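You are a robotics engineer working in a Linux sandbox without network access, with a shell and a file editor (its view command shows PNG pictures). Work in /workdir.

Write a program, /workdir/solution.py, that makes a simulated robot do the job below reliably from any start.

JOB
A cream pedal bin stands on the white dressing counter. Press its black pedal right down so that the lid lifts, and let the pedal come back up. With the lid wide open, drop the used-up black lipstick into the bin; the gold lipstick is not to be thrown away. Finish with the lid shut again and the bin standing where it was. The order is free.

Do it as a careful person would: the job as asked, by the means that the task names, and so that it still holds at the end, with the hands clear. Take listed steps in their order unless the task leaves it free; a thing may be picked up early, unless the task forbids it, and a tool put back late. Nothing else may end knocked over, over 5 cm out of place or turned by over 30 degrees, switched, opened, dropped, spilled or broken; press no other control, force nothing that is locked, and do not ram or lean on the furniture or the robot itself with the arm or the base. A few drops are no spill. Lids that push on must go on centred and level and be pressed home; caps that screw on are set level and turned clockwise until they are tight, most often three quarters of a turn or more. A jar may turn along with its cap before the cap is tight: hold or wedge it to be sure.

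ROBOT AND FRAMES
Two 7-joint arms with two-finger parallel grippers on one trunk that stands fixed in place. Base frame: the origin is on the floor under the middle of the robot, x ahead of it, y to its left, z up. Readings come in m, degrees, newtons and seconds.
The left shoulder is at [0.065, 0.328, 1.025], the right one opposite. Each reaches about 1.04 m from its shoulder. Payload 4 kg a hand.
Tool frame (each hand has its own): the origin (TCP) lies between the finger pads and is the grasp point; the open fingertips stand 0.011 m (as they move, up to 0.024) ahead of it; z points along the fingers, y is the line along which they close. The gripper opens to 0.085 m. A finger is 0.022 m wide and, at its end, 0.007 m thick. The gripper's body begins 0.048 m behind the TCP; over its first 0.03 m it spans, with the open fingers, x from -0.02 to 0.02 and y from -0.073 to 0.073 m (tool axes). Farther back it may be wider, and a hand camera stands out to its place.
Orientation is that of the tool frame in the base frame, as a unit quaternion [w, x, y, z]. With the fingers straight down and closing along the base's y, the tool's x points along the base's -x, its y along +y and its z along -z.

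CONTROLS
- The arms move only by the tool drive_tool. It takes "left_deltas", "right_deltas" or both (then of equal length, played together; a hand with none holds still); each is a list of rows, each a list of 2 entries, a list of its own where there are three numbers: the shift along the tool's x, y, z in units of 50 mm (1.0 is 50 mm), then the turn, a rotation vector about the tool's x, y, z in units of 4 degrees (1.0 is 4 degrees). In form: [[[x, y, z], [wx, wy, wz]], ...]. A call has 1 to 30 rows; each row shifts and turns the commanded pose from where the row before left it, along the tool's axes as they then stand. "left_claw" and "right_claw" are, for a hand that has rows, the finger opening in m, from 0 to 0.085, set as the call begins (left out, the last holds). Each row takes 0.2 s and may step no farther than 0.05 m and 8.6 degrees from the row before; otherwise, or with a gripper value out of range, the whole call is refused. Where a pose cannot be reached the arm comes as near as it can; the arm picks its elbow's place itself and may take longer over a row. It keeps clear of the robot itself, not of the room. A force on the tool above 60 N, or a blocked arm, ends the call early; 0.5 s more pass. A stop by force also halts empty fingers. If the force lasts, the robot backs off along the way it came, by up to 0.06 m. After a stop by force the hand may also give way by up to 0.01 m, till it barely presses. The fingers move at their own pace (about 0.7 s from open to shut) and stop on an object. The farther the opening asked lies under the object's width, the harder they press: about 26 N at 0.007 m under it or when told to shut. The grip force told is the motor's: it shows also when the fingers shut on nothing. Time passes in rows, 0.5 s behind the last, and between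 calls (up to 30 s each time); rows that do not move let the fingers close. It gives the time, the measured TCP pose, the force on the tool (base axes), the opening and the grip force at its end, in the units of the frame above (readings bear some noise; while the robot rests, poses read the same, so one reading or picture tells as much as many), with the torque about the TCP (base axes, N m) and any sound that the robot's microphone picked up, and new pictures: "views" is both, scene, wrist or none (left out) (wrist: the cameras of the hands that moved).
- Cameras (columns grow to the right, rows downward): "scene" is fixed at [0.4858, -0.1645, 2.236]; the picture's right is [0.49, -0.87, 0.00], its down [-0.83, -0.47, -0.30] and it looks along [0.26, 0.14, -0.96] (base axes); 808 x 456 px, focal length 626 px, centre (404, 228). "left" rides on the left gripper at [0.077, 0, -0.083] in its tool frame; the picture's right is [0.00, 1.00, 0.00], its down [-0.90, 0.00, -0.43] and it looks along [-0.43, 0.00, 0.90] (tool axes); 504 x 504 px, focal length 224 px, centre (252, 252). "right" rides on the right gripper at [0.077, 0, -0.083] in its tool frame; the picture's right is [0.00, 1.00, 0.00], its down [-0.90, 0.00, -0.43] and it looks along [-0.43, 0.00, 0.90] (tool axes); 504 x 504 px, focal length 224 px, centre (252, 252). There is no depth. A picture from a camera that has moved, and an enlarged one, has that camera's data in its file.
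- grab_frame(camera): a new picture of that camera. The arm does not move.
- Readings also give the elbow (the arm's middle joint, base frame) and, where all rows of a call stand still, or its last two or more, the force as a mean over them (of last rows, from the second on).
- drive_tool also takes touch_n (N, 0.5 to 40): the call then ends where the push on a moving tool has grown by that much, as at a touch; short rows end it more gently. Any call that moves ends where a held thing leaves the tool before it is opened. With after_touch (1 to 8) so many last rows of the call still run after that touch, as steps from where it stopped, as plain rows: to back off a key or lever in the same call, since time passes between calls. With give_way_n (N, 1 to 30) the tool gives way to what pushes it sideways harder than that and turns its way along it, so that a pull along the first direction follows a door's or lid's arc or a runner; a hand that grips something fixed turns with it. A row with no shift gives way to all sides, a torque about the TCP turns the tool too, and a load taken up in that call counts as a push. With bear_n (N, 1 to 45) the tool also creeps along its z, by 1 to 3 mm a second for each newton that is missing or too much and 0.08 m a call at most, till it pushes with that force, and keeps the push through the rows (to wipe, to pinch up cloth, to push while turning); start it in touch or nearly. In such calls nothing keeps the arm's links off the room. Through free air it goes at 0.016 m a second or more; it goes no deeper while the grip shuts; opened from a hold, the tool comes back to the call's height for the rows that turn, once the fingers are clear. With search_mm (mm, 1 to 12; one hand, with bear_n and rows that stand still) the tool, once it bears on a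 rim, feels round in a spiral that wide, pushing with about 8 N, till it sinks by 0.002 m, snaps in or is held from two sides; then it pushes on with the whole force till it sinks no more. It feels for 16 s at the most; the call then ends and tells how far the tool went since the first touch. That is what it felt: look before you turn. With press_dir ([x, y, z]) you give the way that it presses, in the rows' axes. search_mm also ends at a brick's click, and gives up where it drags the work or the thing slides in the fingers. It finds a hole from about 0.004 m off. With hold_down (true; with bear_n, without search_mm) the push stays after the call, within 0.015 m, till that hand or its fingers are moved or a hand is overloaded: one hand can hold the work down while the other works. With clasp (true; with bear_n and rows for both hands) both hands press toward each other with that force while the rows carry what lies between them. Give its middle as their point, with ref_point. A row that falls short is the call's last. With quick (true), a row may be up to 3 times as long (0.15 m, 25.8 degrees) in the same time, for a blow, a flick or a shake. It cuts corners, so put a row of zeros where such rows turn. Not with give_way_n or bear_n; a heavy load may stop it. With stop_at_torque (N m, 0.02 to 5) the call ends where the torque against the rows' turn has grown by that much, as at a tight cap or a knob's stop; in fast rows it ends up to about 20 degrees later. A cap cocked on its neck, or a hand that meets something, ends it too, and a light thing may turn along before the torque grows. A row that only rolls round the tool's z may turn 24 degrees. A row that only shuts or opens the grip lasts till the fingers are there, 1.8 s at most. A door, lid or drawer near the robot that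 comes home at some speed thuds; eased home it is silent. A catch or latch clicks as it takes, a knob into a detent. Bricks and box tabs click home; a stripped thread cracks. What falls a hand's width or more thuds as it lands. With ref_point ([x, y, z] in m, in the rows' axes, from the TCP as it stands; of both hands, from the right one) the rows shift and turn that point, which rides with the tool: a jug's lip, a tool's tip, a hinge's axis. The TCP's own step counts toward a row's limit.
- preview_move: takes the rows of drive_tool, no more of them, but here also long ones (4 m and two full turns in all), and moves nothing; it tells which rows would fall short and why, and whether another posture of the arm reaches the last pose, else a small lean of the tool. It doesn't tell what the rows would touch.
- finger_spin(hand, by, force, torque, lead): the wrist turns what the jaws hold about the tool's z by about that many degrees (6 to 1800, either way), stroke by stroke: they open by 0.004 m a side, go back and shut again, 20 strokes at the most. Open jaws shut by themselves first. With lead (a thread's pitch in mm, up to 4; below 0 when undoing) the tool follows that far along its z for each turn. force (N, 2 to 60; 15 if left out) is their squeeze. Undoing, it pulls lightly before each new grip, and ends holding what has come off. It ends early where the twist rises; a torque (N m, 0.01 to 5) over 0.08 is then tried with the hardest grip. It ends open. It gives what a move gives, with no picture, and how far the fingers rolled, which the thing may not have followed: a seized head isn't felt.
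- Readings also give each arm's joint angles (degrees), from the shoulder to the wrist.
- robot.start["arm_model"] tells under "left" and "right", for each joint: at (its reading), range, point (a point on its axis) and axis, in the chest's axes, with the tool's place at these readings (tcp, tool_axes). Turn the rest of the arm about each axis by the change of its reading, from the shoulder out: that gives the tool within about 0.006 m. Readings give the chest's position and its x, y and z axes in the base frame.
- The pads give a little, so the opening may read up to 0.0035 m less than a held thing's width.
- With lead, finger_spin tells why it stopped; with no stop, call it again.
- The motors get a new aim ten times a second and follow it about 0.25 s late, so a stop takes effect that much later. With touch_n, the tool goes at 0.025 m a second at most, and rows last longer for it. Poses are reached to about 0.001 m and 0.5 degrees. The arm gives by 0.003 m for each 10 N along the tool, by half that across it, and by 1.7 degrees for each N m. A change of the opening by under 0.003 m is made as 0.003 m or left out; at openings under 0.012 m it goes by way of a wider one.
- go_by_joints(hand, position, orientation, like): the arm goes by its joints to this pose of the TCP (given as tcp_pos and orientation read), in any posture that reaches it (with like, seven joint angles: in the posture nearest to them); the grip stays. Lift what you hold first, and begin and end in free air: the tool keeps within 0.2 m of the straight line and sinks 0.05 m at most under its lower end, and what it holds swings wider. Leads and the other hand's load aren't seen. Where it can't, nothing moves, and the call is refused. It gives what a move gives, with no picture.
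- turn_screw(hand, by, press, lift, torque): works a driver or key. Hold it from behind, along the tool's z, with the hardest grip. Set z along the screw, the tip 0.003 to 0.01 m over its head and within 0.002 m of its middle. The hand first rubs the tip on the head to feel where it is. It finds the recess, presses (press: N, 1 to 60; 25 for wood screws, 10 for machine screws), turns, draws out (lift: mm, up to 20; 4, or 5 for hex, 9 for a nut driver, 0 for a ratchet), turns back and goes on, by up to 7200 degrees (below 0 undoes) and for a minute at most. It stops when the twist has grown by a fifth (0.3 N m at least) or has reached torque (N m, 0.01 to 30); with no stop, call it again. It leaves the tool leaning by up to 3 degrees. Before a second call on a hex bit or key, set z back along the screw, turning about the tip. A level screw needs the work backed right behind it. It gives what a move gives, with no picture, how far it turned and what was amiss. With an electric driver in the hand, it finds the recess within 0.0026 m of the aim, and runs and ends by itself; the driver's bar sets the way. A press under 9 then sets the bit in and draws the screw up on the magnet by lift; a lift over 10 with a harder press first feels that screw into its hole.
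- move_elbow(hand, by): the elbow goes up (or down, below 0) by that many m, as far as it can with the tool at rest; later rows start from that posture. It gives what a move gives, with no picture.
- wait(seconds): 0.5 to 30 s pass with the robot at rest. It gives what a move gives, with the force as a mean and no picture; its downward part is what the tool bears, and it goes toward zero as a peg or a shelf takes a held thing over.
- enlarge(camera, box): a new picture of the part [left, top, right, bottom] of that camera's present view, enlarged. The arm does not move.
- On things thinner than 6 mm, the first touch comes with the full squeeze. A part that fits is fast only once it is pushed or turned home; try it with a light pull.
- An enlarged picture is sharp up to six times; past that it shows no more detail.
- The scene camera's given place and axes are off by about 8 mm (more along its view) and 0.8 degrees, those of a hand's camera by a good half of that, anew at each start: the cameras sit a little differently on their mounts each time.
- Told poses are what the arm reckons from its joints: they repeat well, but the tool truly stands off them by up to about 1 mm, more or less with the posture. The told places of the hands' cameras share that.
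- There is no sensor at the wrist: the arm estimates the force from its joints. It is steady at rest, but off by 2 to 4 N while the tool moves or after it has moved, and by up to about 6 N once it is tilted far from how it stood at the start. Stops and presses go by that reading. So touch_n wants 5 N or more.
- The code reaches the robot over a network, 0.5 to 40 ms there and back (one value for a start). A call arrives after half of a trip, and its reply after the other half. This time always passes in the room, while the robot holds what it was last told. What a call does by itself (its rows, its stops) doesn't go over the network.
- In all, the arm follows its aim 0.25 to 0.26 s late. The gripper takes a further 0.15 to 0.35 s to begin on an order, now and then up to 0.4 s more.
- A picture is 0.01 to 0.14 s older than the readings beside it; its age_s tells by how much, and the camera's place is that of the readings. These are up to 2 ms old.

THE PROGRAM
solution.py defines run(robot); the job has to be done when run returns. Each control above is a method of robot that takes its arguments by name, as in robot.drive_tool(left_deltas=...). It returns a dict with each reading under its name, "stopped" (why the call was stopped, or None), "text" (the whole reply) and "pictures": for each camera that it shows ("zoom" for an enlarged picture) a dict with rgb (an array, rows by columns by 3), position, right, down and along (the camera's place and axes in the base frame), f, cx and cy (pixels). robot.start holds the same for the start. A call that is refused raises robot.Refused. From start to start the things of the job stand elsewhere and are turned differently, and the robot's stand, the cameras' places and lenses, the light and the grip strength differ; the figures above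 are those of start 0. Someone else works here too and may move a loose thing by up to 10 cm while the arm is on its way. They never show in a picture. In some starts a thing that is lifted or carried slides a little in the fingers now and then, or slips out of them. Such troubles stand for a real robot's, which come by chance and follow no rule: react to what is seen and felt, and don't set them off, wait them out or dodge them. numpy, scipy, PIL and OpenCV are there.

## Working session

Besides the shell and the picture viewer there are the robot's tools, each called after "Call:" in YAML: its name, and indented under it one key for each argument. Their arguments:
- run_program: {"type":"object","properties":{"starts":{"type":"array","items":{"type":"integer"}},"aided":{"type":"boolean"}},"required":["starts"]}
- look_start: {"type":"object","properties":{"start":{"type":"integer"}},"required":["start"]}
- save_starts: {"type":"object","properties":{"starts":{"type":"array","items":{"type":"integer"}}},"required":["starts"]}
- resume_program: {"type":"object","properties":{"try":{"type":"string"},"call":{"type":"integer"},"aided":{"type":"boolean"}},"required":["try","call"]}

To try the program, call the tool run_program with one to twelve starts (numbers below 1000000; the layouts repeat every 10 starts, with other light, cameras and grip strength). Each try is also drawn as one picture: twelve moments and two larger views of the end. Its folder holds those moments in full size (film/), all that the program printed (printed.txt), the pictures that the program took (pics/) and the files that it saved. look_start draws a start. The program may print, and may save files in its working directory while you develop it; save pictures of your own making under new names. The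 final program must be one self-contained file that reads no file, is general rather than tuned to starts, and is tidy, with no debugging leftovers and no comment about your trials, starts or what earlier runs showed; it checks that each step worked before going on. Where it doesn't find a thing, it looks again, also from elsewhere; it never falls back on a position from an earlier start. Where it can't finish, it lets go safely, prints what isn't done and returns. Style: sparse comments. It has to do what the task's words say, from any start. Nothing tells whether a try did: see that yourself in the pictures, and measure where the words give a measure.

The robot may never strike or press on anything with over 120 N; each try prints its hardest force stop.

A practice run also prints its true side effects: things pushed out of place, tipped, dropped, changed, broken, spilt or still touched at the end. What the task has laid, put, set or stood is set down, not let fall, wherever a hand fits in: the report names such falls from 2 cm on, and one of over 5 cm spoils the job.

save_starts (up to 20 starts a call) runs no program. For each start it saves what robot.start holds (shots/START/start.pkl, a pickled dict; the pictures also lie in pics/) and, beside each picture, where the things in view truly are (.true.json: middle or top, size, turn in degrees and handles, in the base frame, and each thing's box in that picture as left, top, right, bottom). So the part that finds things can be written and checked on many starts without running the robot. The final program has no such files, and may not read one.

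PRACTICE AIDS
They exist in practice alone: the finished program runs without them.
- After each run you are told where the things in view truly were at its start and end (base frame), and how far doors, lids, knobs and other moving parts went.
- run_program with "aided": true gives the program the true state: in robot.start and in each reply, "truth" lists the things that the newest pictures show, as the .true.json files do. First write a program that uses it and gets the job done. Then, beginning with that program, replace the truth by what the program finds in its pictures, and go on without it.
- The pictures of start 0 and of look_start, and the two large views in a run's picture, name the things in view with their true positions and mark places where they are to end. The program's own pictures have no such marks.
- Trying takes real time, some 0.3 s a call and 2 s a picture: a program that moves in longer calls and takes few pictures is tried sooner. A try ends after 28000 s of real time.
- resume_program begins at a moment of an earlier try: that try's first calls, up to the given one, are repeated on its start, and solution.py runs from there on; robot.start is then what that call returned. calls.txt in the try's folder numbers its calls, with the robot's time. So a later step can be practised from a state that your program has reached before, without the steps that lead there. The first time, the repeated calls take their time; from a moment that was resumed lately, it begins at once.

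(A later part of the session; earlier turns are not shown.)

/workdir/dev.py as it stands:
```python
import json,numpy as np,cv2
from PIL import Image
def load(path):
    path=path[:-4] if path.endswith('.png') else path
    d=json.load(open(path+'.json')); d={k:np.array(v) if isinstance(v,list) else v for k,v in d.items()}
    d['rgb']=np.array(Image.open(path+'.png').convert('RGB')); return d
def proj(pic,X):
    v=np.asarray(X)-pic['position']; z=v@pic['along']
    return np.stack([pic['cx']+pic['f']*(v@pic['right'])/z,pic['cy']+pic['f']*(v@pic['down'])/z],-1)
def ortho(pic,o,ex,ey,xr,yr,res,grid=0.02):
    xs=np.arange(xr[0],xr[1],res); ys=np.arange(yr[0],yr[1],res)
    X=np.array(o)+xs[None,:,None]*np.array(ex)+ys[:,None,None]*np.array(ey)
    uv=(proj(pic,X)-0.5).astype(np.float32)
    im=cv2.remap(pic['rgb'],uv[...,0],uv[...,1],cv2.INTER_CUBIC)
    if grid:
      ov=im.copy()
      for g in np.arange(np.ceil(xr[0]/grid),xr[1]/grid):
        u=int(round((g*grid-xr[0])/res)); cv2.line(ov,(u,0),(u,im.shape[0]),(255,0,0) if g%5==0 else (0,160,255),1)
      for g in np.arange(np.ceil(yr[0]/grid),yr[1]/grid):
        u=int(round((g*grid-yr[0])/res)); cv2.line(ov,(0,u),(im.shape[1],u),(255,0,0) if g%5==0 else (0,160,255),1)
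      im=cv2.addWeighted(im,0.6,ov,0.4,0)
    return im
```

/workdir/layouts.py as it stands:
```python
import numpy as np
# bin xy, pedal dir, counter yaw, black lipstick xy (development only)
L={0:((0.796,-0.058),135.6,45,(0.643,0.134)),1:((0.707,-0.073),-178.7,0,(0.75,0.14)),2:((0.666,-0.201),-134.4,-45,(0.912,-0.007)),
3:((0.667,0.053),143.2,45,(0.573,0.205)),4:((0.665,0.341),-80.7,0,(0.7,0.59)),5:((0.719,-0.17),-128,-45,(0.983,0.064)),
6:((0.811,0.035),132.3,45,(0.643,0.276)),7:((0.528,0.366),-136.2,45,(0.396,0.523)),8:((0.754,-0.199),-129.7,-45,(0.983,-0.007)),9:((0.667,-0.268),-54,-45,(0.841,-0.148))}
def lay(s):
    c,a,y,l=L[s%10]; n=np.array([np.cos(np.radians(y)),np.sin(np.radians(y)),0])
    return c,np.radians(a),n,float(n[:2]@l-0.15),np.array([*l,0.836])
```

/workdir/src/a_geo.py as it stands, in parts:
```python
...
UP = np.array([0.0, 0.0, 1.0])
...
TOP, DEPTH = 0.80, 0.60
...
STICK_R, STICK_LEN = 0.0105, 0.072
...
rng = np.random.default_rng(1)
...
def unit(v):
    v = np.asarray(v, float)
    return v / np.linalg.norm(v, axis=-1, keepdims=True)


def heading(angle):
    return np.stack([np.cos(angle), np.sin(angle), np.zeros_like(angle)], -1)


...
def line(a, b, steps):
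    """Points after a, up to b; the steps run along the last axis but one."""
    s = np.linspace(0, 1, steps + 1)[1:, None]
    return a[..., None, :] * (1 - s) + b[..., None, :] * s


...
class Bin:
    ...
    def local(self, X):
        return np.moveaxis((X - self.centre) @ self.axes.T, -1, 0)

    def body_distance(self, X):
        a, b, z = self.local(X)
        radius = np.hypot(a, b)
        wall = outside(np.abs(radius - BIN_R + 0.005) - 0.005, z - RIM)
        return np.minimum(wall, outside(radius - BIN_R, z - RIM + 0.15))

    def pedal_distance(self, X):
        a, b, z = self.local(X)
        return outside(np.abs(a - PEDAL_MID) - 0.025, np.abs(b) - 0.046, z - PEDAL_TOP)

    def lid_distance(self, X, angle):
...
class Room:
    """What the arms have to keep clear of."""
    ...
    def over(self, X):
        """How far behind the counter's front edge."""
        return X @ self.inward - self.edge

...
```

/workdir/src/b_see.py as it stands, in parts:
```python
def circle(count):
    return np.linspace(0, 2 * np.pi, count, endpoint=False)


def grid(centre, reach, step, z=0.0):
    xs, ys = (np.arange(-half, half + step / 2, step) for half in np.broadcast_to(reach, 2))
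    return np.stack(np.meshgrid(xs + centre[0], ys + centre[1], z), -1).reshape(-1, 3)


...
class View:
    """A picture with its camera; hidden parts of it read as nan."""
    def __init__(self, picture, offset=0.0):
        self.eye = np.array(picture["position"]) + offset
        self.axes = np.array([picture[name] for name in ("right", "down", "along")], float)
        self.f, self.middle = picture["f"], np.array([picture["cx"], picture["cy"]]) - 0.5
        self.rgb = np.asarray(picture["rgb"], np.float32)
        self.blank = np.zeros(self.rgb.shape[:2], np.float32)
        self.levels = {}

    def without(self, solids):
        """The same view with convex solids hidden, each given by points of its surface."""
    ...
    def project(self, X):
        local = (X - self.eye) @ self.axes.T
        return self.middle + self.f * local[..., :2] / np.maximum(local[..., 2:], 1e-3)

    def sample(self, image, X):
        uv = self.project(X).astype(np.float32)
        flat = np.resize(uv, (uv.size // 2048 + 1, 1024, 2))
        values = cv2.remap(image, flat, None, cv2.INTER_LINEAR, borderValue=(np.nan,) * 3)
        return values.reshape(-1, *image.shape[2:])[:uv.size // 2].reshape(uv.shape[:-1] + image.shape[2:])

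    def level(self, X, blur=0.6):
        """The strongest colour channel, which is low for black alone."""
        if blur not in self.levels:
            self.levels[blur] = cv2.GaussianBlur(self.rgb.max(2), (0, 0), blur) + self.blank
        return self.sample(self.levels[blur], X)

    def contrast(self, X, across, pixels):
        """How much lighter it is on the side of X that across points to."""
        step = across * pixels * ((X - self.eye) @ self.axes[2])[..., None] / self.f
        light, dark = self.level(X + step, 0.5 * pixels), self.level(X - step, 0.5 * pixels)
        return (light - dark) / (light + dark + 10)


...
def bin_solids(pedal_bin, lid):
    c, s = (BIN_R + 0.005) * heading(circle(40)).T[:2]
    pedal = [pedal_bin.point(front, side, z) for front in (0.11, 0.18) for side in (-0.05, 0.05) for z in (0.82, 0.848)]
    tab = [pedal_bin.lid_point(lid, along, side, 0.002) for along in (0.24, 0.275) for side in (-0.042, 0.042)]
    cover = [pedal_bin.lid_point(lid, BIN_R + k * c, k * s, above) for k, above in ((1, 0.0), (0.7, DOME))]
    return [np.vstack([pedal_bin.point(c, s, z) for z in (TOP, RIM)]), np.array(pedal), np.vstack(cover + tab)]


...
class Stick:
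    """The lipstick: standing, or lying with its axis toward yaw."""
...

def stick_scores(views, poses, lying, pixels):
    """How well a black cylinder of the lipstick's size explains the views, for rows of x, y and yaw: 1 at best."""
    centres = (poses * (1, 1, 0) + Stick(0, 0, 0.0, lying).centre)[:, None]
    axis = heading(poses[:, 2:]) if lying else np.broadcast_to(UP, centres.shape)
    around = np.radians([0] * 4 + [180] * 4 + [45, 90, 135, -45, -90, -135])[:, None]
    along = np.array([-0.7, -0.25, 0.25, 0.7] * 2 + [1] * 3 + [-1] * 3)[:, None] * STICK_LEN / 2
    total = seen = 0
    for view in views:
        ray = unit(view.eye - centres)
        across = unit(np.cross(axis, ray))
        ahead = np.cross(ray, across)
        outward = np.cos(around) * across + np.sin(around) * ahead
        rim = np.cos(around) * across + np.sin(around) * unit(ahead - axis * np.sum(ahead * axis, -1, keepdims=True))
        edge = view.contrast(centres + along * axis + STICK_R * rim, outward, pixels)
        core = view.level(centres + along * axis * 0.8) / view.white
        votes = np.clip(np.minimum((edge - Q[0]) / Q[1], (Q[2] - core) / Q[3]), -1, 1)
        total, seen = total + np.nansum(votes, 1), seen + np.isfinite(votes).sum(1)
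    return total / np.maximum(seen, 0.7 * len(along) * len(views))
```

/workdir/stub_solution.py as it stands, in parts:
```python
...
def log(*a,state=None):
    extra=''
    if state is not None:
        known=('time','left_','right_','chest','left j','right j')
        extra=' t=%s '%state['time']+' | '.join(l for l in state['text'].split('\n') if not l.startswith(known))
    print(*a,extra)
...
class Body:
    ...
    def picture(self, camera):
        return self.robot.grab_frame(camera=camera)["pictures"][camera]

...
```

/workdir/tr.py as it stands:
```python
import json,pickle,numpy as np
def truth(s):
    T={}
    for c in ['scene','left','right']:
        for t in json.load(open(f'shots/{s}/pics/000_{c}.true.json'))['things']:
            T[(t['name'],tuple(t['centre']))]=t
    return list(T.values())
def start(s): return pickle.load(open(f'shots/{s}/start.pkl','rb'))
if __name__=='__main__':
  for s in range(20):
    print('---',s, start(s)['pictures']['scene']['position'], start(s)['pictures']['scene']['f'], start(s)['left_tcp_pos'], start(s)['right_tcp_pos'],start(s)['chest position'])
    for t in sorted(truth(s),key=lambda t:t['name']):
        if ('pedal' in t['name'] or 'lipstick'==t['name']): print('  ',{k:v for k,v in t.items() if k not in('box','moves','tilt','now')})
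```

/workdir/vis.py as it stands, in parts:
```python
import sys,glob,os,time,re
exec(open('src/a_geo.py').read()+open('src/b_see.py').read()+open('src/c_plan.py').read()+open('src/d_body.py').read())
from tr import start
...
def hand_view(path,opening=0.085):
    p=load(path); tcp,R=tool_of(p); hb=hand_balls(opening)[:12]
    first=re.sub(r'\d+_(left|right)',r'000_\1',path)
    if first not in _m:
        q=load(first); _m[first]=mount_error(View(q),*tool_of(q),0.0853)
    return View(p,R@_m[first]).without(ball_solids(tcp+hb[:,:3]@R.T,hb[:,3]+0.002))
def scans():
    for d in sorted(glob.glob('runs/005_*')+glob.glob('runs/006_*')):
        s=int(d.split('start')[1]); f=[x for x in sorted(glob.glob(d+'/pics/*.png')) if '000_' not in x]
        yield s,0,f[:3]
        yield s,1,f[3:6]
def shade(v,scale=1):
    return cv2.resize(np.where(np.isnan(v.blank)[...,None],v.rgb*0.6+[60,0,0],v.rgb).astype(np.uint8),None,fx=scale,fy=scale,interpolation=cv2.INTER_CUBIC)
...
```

View /workdir/pics/m.png

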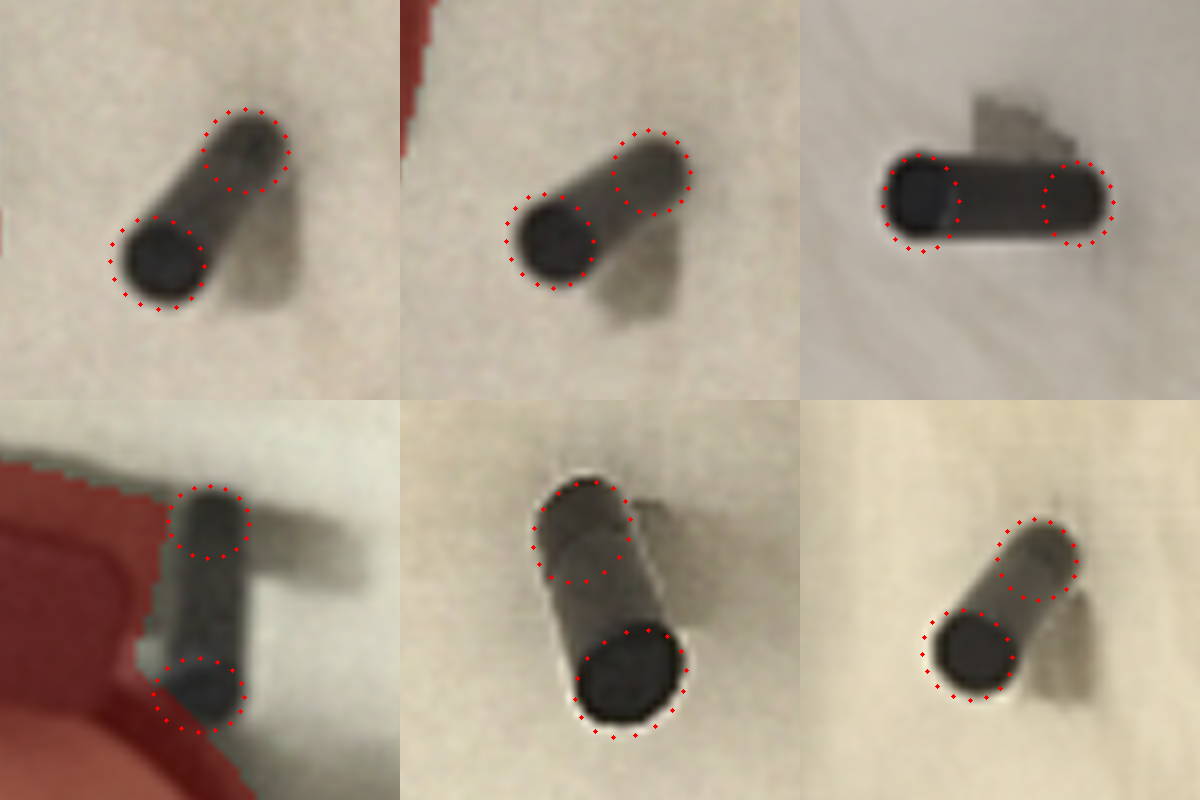

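```bash
cd /workdir && python - <<'E'
s=open('src/b_see.py').read()
s=s[:s.index('def stick_scores')]
s+='''def stick_outline(views, whites, poses, lying, pixels):
    """For rows of x, y and yaw of the lipstick: the contrasts round its outline, and the brightness within."""
    centres = (poses * (1, 1, 0) + Stick(0, 0, 0.0, lying).centre)[:, None]
    axis = heading(poses[:, 2:]) if lying else np.broadcast_to(UP, centres.shape)
    around = np.radians([0] * 4 + [180] * 4 + [45, 90, 135, -45, -90, -135])[:, None]
    along = np.array([-0.7, -0.25, 0.25, 0.7] * 2 + [0.97] * 3 + [-0.97] * 3)[:, None] * STICK_LEN / 2
    edges, cores = [], []
    for view, white in zip(views, whites):
        ray = unit(view.eye - centres)
        across = unit(np.cross(axis, ray))
        ahead = np.cross(ray, across)
        flat = unit(ahead - axis * np.sum(ahead * axis, -1, keepdims=True))
        rim = along * axis + 0.92 * STICK_R * (np.cos(around) * across + np.sin(around) * flat)
        edges.append(view.contrast(centres + rim, np.cos(around) * across + np.sin(around) * ahead, pixels))
        cores.append(view.level(centres + 0.8 * along * axis) / white)
    return np.hstack(edges), np.hstack(cores)


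def find_sticks(views, room, centre, reach, lying):
    """Black cylinders of the lipstick's size on the counter, each with its score (1 at best), the best first."""
    def on_counter(spots):
        return spots[(room.over(spots) > 0) & (room.over(spots) < DEPTH)]

    def scores(poses, pixels):
        edge, core = stick_outline(views, whites, poses, lying, pixels)
        votes = np.clip(np.minimum(edge - 0.1, 0.6 - core) / 0.12, -1, 1)
        return np.nansum(votes, 1) / np.maximum(np.isfinite(votes).sum(1), 0.7 * votes.shape[1])

    views = [view.without(bin_solids(room.bin, room.lid)) for view in views]
    around = on_counter(grid(centre, max(reach, 0.25), 0.01, TOP))
    whites = [np.nanpercentile(np.append(view.level(around), 170), 60) for view in views]
    spots = on_counter(grid(centre, reach, 0.003, Stick(0, 0, 0.0, lying).centre[2]))
    levels = np.array([view.level(spots) / white for view, white in zip(views, whites)])
    poses = spots[(levels < 0.55).any(0) & ~(levels > 0.75).any(0)] * (1, 1, 0)
    if lying:
        poses = (poses[:, None] + np.outer(circle(12) / 2, UP)).reshape(-1, 3)
    found, rough = [], scores(poses, 2.0) if len(poses) else []
    while len(poses) and len(found) < 5:
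        pose = poses[np.argmax(rough)]
        for spread, pixels in ((0.002, 2.5), (0.001, 1.5), (0.0004, 1.5)):
            near = np.vstack([pose, pose + rng.normal(0, spread, (100, 3)) * (1, 1, 50)])
            pose = near[np.argmax(np.nansum(stick_outline(views, whites, near, lying, pixels)[0], 1))]
        found.append((scores(pose[None], 1.5)[0], Stick(*pose, lying)))
        rest = (np.linalg.norm((poses - pose)[:, :2], axis=1) > 0.04) & (rough < rough.max())
        poses, rough = poses[rest], rough[rest]
    return sorted(found, key=lambda item: -item[0])


def raised_points(views, room):
    """Points of things that stand on the counter, by matching pictures from neighbouring places height by height."""
    found = []
    for view in views:
        rows, columns = np.indices(view.blank.shape, np.float32)
        rays = np.dstack([(columns - view.middle[0]) / view.f, (rows - view.middle[1]) / view.f, rows * 0 + 1]) @ view.axes
        rays /= np.maximum(-rays[..., 2:], 1e-3)
        drops = 1 / np.linspace(1 / (view.eye[2] - TOP + 0.03), 1 / max(view.eye[2] - TOP - 0.28, 0.15), 64)
        own = fine_detail(view)
        others = [(other, fine_detail(other)) for other in views if other is not view]
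        costs = np.array([sum(cv2.blur(np.nan_to_num(np.abs(other.sample(image, view.eye + rays * drop) - own), nan=30)
                                       .sum(2), (5, 5)) for other, image in others) for drop in drops])
        best = costs.argmin(0)
        rival = np.where(np.abs(np.arange(len(drops))[:, None, None] - best) > 4, costs, np.inf).min(0)
        X = view.eye + rays * drops[best][..., None]
        sure = (costs.min(0) < Q[0] * rival - Q[1]) & (best < len(drops) - 1) & (np.abs(own).sum(2) > Q[2])
        found.append(X[sure & (X[..., 2] > TOP + 0.015) & (np.linalg.norm(X - view.eye, axis=-1) < 0.75)])
    X = np.vstack(found)
    X = X[(room.over(X) > 0) & (room.over(X) < DEPTH) & (room.bin.body_distance(X) > 0.015)
          & (room.bin.pedal_distance(X) > 0.012) & (room.bin.lid_distance(X, room.lid) > 0.03)]
    return X[cKDTree(X).query_ball_point(X, 0.008, return_length=True) >= Q[3]]


def fine_detail(view):
    image = 100 * np.log(view.rgb + 20)
    return cv2.GaussianBlur(image, (0, 0), 0.7) - cv2.GaussianBlur(image, (0, 0), 3) + view.blank[..., None]
'''
open('src/b_see.py','w').write(s)
E
cat > t17.py <<'E'
exec(open('vis.py').read())
import matplotlib
from matplotlib import cm
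Q=eval(sys.argv[2]); ims=[]
for s,k,f in scans():
    if k!=int(sys.argv[1]): continue
    vs=[hand_view(x) for x in f]; c,a,n,e,l=lay(s); room=Room(Bin(*c,a),n,e)
    t=time.time(); X=raised_points(vs,room); print(s,len(X),time.time()-t, [(round(sc,2),((st.centre-l)*1000).round(1)) for sc,st in find_sticks(vs,room,l,0.2,False)[:2]])
    tg=room.bin.pedal if k==0 else l
    im=np.full((500,500,3),255,np.uint8); side=np.cross(UP,n)
    P=lambda X:np.stack([250-(X-tg)@side*600,430-room.over(X)*600],-1).astype(int)
    X=X[np.argsort(X[:,2])]
    col=cv2.applyColorMap(np.clip((X[:,2]-0.8)/0.2*255,0,255).astype(np.uint8)[:,None],cv2.COLORMAP_JET)[:,0,::-1] if len(X) else []
    for u,cc in zip(P(X),col): cv2.circle(im,tuple(u),1,cc.tolist(),-1)
    cv2.circle(im,tuple(P(room.bin.centre)),75,(0,0,0)); cv2.circle(im,tuple(P(room.bin.pedal)),8,(0,0,0)); cv2.circle(im,tuple(P(l)),9,(255,0,255)); cv2.line(im,(0,430),(500,430),(0,0,0)); cv2.putText(im,str(s),(5,20),0,0.7,(0,0,0))
    ims.append(np.hstack([cv2.resize(shade(vs[1]),(400,400)),cv2.resize(im,(400,400),interpolation=cv2.INTER_AREA)]))
for j,part in enumerate((ims[:6],ims[6:])):
    cv2.imwrite(f'pics/c{sys.argv[1]}_{j}.png',np.vstack([np.hstack(part[i:i+2]) for i in range(0,len(part),2)])[...,::-1])
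E
sed -i '/matplotlib/d' t17.py
python t17.py 0 "(0.6,3,4,12)" > o1 2>&1 & python t17.py 1 "(0.6,3,4,12)" > o2 2>&1; wait; cat o1 o2
```

```text
4 11594 12.638888597488403 []
0 8735 11.613250494003296 [(np.float64(0.8), array([ 1.6, -1.3,  0. ])), (np.float64(0.0), array([145.3, -60.2,   0. ]))]
1 1626 12.461108207702637 [(np.float64(0.48), array([-4.8, -2.8,  0. ])), (np.float64(0.08), array([22.8, 18.3,  0. ]))]
2 12583 11.48474645614624 []
3 5146 11.406448364257812 [(np.float64(0.91), array([-1.4,  0.9,  0. ])), (np.float64(-0.05), array([ 99.2, -19.3,   0. ]))]
5 11836 10.657909631729126 []
6 11670 10.25891661643982 [(np.float64(0.83), array([1.2, 0.5, 0. ])), (np.float64(-0.02), array([ 158.3, -108.6,    0. ]))]
7 5443 10.62830638885498 [(np.float64(1.0), array([1.5, 1.2, 0. ])), (np.float64(-0.77), array([-94.3, 145.1,   0. ]))]
8 12118 10.397616386413574 []
9 27159 9.906326293945312 [(np.float64(-0.07), array([ -52.5, -182.1,    0. ])), (np.float64(-0.4), array([ 123.9, -196.4,    0. ]))]
4 11568 12.123604536056519 [(np.float64(1.0), array([1. , 0.5, 0. ])), (np.float64(0.0), array([  33. , -137.6,    0. ]))]
0 14829 12.404111385345459 [(np.float64(0.82), array([ 1.5, -1.1,  0. ])), (np.float64(0.06), array([143.7, -59.4,   0. ]))]
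1 14348 10.919808149337769 [(np.float64(1.0), array([-2.7,  0.6,  0. ])), (np.float64(0.0), array([ 121.3, -204.7,    0. ]))]
2 17859 12.486400604248047 [(np.float64(1.0), array([-5.5,  0.2,  0. ])), (np.float64(0.0), array([-171.6,  -85.6,    0. ]))]
3 9634 11.384399175643921 [(np.float64(0.81), array([-0.9,  0.2,  0. ])), (np.float64(0.05), array([ 32.5, -12.3,   0. ]))]
5 18586 10.483283519744873 [(np.float64(1.0), array([-8. ,  5.1,  0. ])), (np.float64(-0.04), array([24.2, -2.3,  0. ]))]
6 10854 10.404249429702759 [(np.float64(0.89), array([-0.1,  0.5,  0. ])), (np.float64(0.01), array([ 166.7, -103.1,    0. ]))]
7 12271 10.623143672943115 [(np.float64(0.76), array([ 0.9, -0.1,  0. ])), (np.float64(0.0), array([117.5, -26.3,   0. ]))]
8 15758 10.407936334609985 [(np.float64(1.0), array([ 3.1, -0.3,  0. ])), (np.float64(-0.05), array([ -94. , -183.3,    0. ]))]
9 9953 9.812535524368286 [(np.float64(1.0), array([ 2.1, -2.9,  0. ])), (np.float64(-0.16), array([  18.9, -157.8,    0. ]))]
```

View /workdir/pics/c0_0.png

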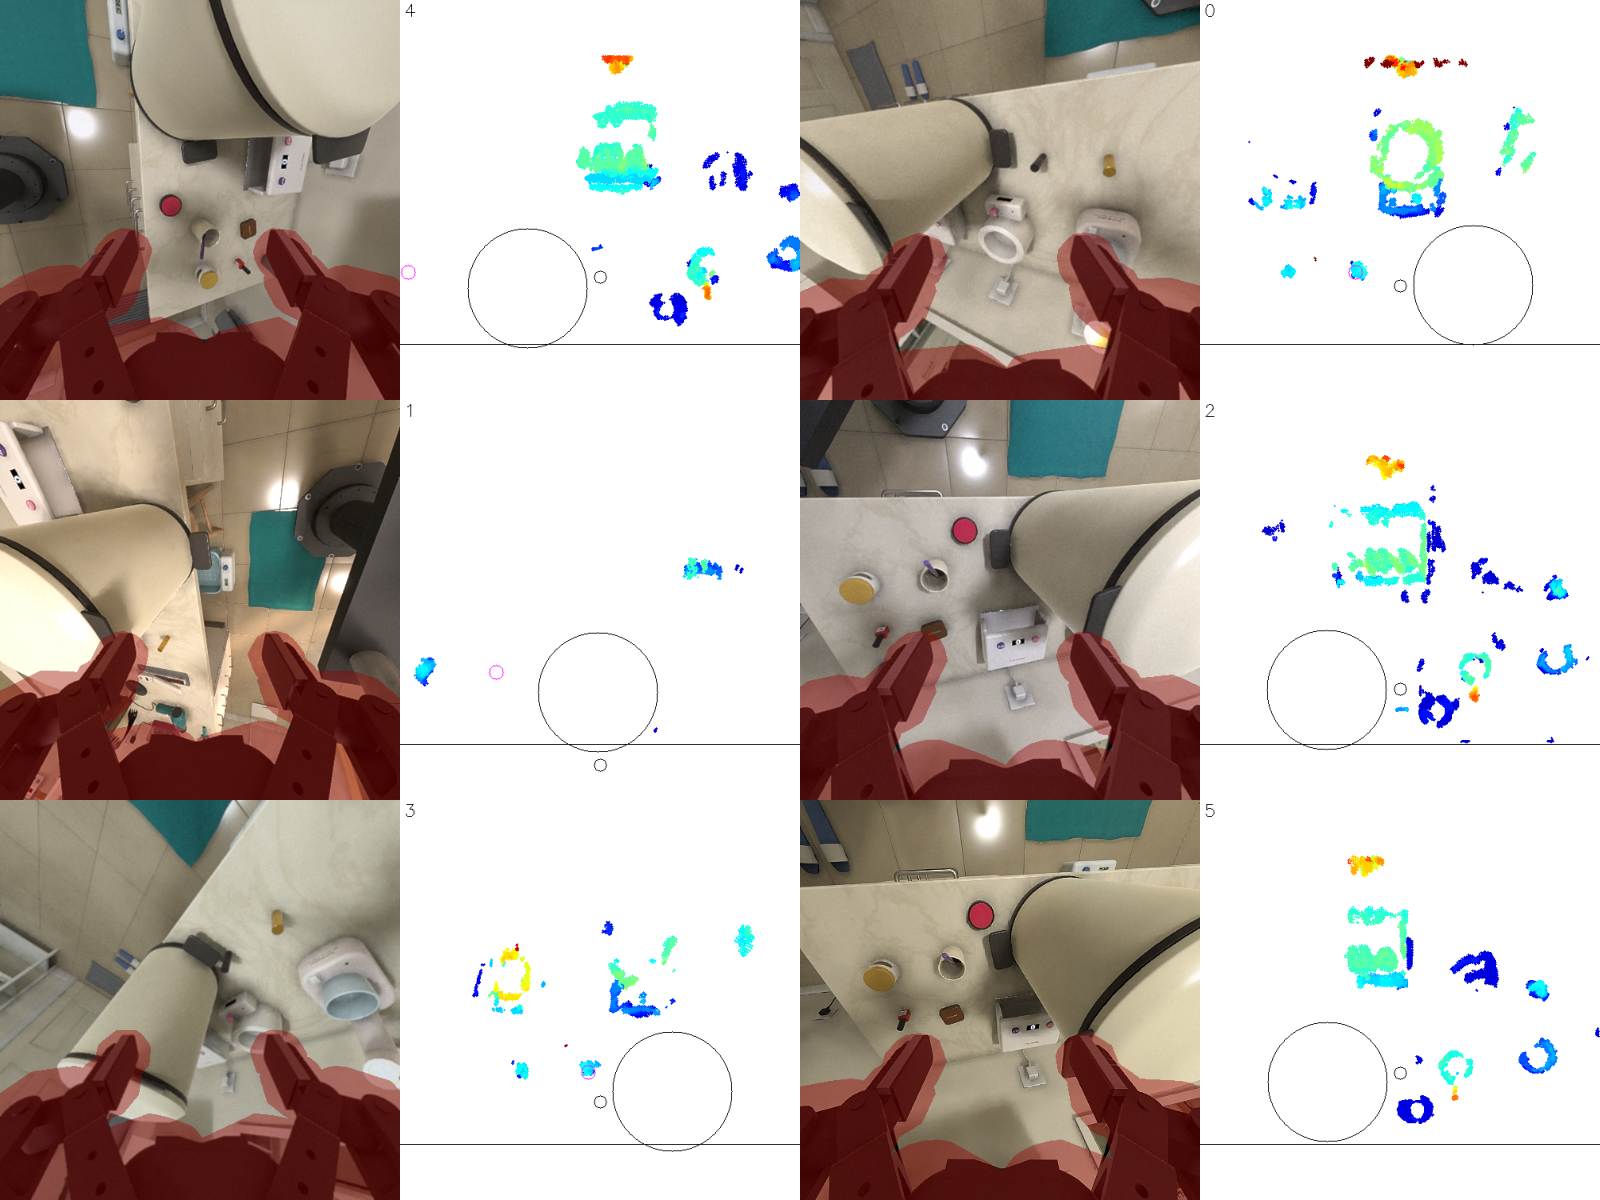

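```bash
cd /workdir && python - <<'E'
s=open('src/b_see.py').read()
s=s[:s.index('def raised_points')]
s+='''def raised_points(views, room):
    """Points of things that stand on the counter, from matching neighbouring views height by height."""
    logs = [100 * np.log(view.rgb + 20) for view in views]
    details = [cv2.GaussianBlur(image, (0, 0), 0.7) - cv2.GaussianBlur(image, (0, 0), 3) + view.blank[..., None]
               for view, image in zip(views, logs)]
    found = []
    for view, detail in zip(views, details):
        height, to_ray = view.eye[2] - TOP, np.linalg.inv(view.matrix)
        drops = 1 / np.linspace(1 / (height + 0.03), 1 / max(height - 0.28, 0.15), 64)
        costs = np.zeros((len(drops),) + view.blank.shape, np.float32)
        for other, image in zip(views, details):
            for cost, drop in zip(costs, drops if other is not view else ()):
                H = other.matrix @ (drop * np.eye(3) - np.outer(view.eye - other.eye, UP)) @ to_ray
                seen = cv2.warpPerspective(image, H, cost.shape[::-1], flags=cv2.INTER_LINEAR | cv2.WARP_INVERSE_MAP,
                                           borderValue=(np.nan,) * 3)
                cost += cv2.blur(np.fmin(cv2.transform(np.abs(seen - detail), np.ones((1, 3))), 90), (5, 5))
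        rows, columns = np.nonzero(np.abs(detail).sum(2) > 4)
        costs = costs[:, rows, columns]
        best = costs.argmin(0)
        rival = np.where(np.abs(np.arange(len(drops))[:, None] - best) > 4, costs, np.inf).min(0)
        rays = np.stack([columns, rows, np.ones_like(rows)], 1) @ to_ray.T
        rays *= (drops[best] / np.maximum(-rays[:, 2], 1e-3))[:, None]
        sure = (costs.min(0) < 0.62 * rival - 2.5) & (best < len(drops) - 1) & (np.linalg.norm(rays, axis=1) < 0.75)
        found.append(view.eye + rays[sure])
    X = np.vstack([X[cKDTree(np.vstack(found[:k] + found[k + 1:])).query_ball_point(X, 0.007, return_length=True) >= 8]
                   for k, X in enumerate(found)])
    return X[(X[:, 2] > TOP + 0.015) & (room.over(X) > 0) & (room.over(X) < DEPTH) & (room.bin.body_distance(X) > 0.015)
             & (room.bin.pedal_distance(X) > 0.014) & (room.bin.lid_distance(X, room.lid) > 0.03)]
'''
s=s.replace('''        self.f, self.middle = picture["f"], np.array([picture["cx"], picture["cy"]]) - 0.5
''','''        self.f = f = picture["f"]
        self.matrix = np.array([[f, 0, picture["cx"] - 0.5], [0, f, picture["cy"] - 0.5], [0, 0, 1]]) @ self.axes
''').replace('''        local = (X - self.eye) @ self.axes.T
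        return self.middle + self.f * local[..., :2] / np.maximum(local[..., 2:], 1e-3)
''','''        local = (X - self.eye) @ self.matrix.T
        return np.where(local[..., 2:] > 1e-3, local[..., :2] / np.maximum(local[..., 2:], 1e-3), -1e4)
''')
open('src/b_see.py','w').write(s)
E
python t17.py 0 "0" > o1 2>&1 & python t17.py 1 "0" > o2 2>&1; wait; cut -c1-40 o1 o2
```

```text
4 10961 2.506197929382324 []
0 8620 2.3802289962768555 [(np.float64(0
1 1245 2.5098705291748047 [(np.float64(0
2 11978 2.4390454292297363 []
3 4876 1.9385204315185547 [(np.float64(0
5 11191 2.2389044761657715 []
6 11418 2.3963747024536133 [(np.float64(
7 5343 2.251476764678955 [(np.float64(1.
8 11578 2.108959913253784 []
9 28489 2.2818684577941895 [(np.float64(
4 11618 2.522177219390869 [(np.float64(1
0 14635 2.4141085147857666 [(np.float64(
1 15235 2.359395980834961 [(np.float64(1
2 17814 2.6243791580200195 [(np.float64(
3 9524 2.260361909866333 [(np.float64(0.
5 18249 2.644512414932251 [(np.float64(1
6 10627 2.4990248680114746 [(np.float64(
7 11939 2.3306963443756104 [(np.float64(
8 15332 2.487370491027832 [(np.float64(1
9 9747 2.0167691707611084 [(np.float64(1
```

View /workdir/pics/c0_1.png

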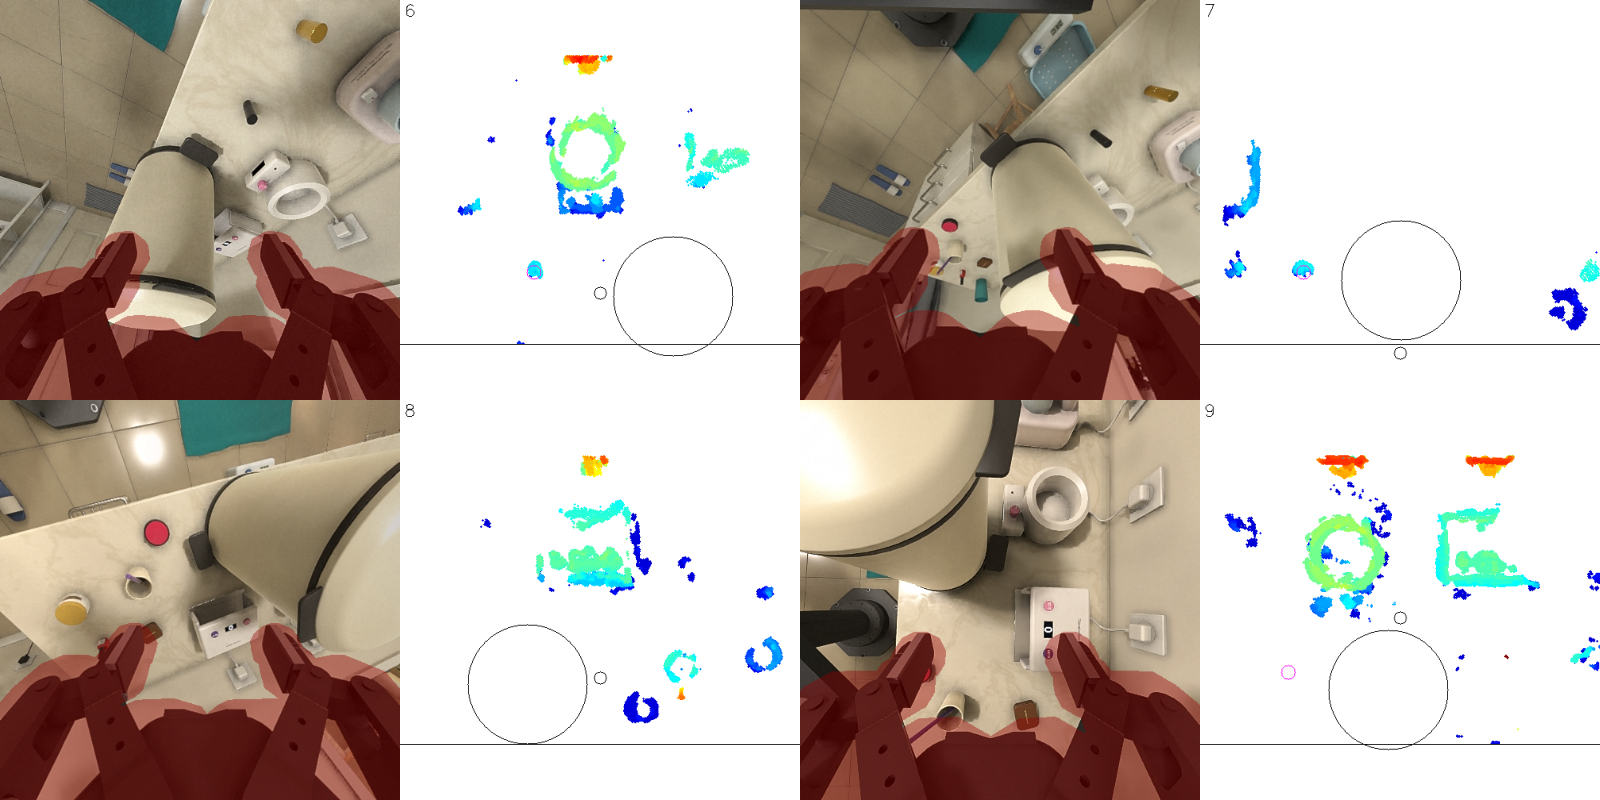

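View /workdir/pics/c1_0.png

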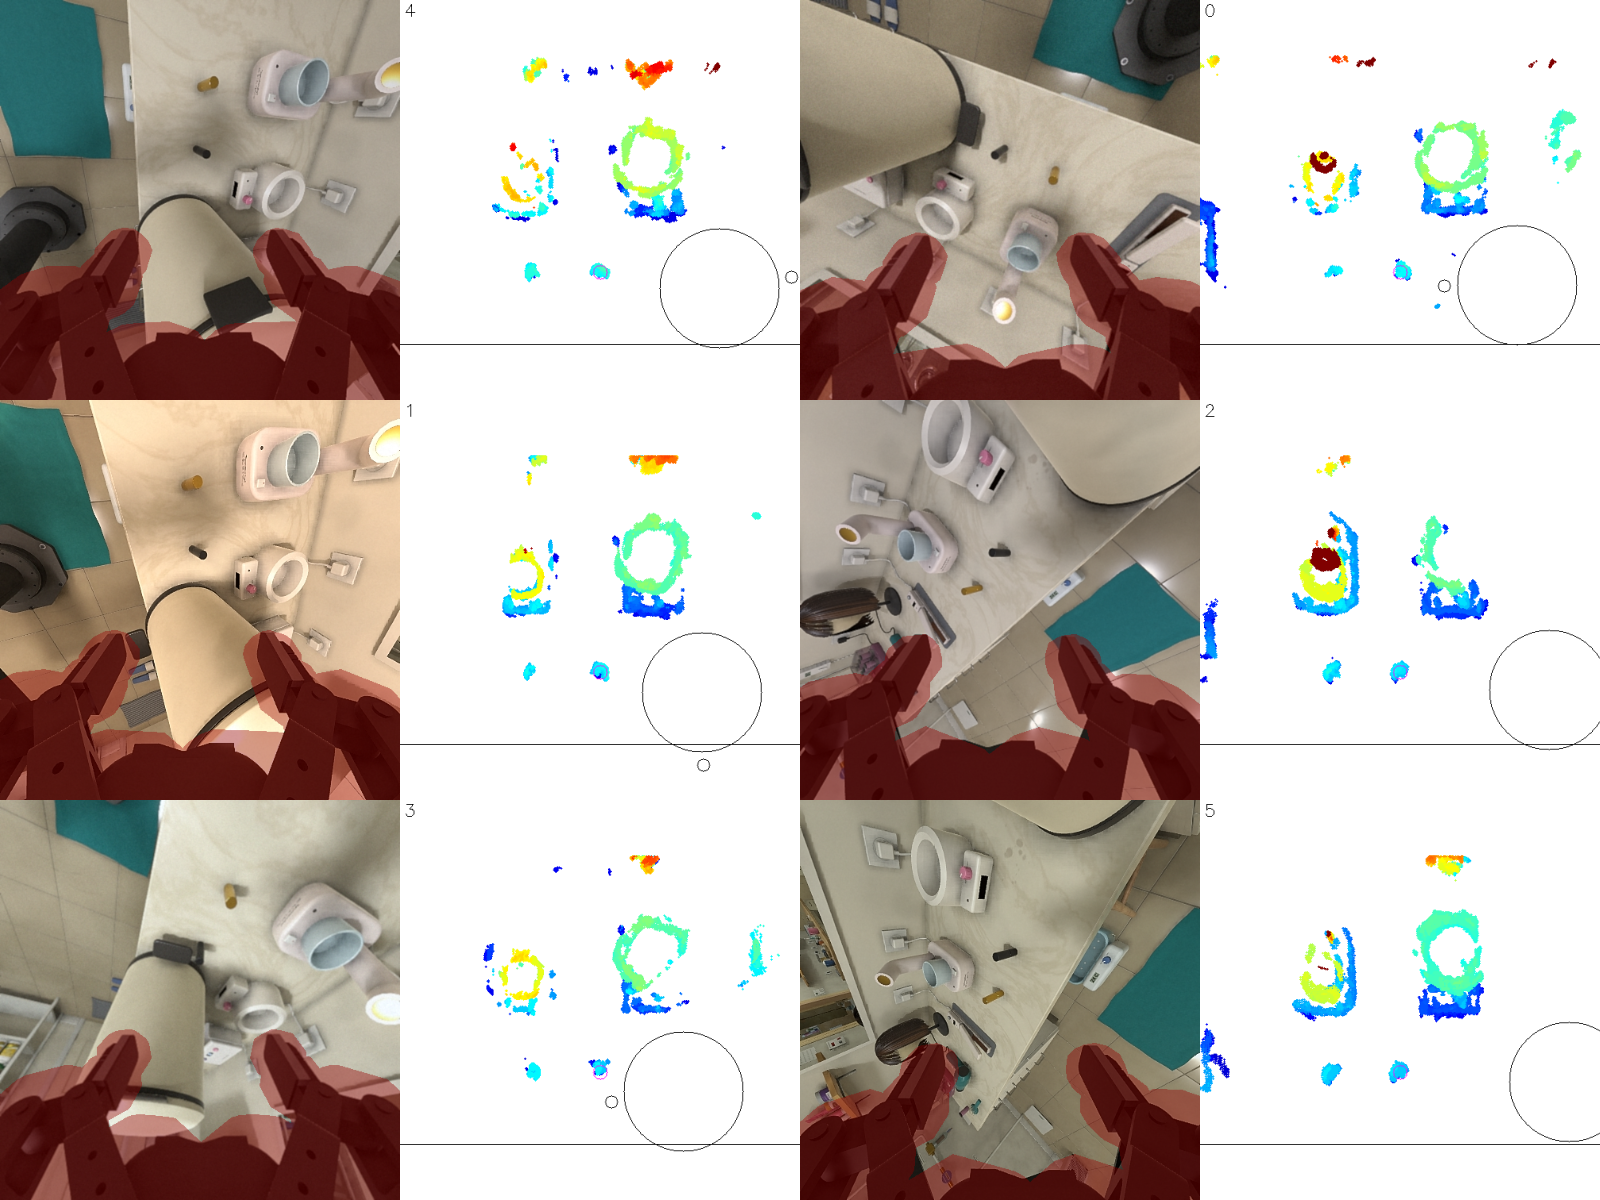

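```bash
cd /workdir && cat > t18.py <<'E'
exec(open('vis.py').read())
ims=[]
for d in sorted(glob.glob('runs/005_*')+glob.glob('runs/006_*')):
    s=int(d.split('start')[1]); f=sorted(glob.glob(d+'/pics/*scene.png')); c,a,n,e,l=lay(s)
    if len(f)<5: continue
    row=[]
    for x in f[1:5]:
        v=View(load(x)); u=v.project(np.array([*c,1.2])).astype(int); im=cv2.copyMakeBorder(v.rgb.astype(np.uint8),150,150,150,150,0)
        row.append(im[u[1]+20:u[1]+280,u[0]+20:u[0]+280])
    ims.append(np.vstack(row))
print(len(ims))
cv2.imwrite('pics/m.png',np.hstack(ims[:7])[...,::-1])
E
python t18.py
```

```text
9
```

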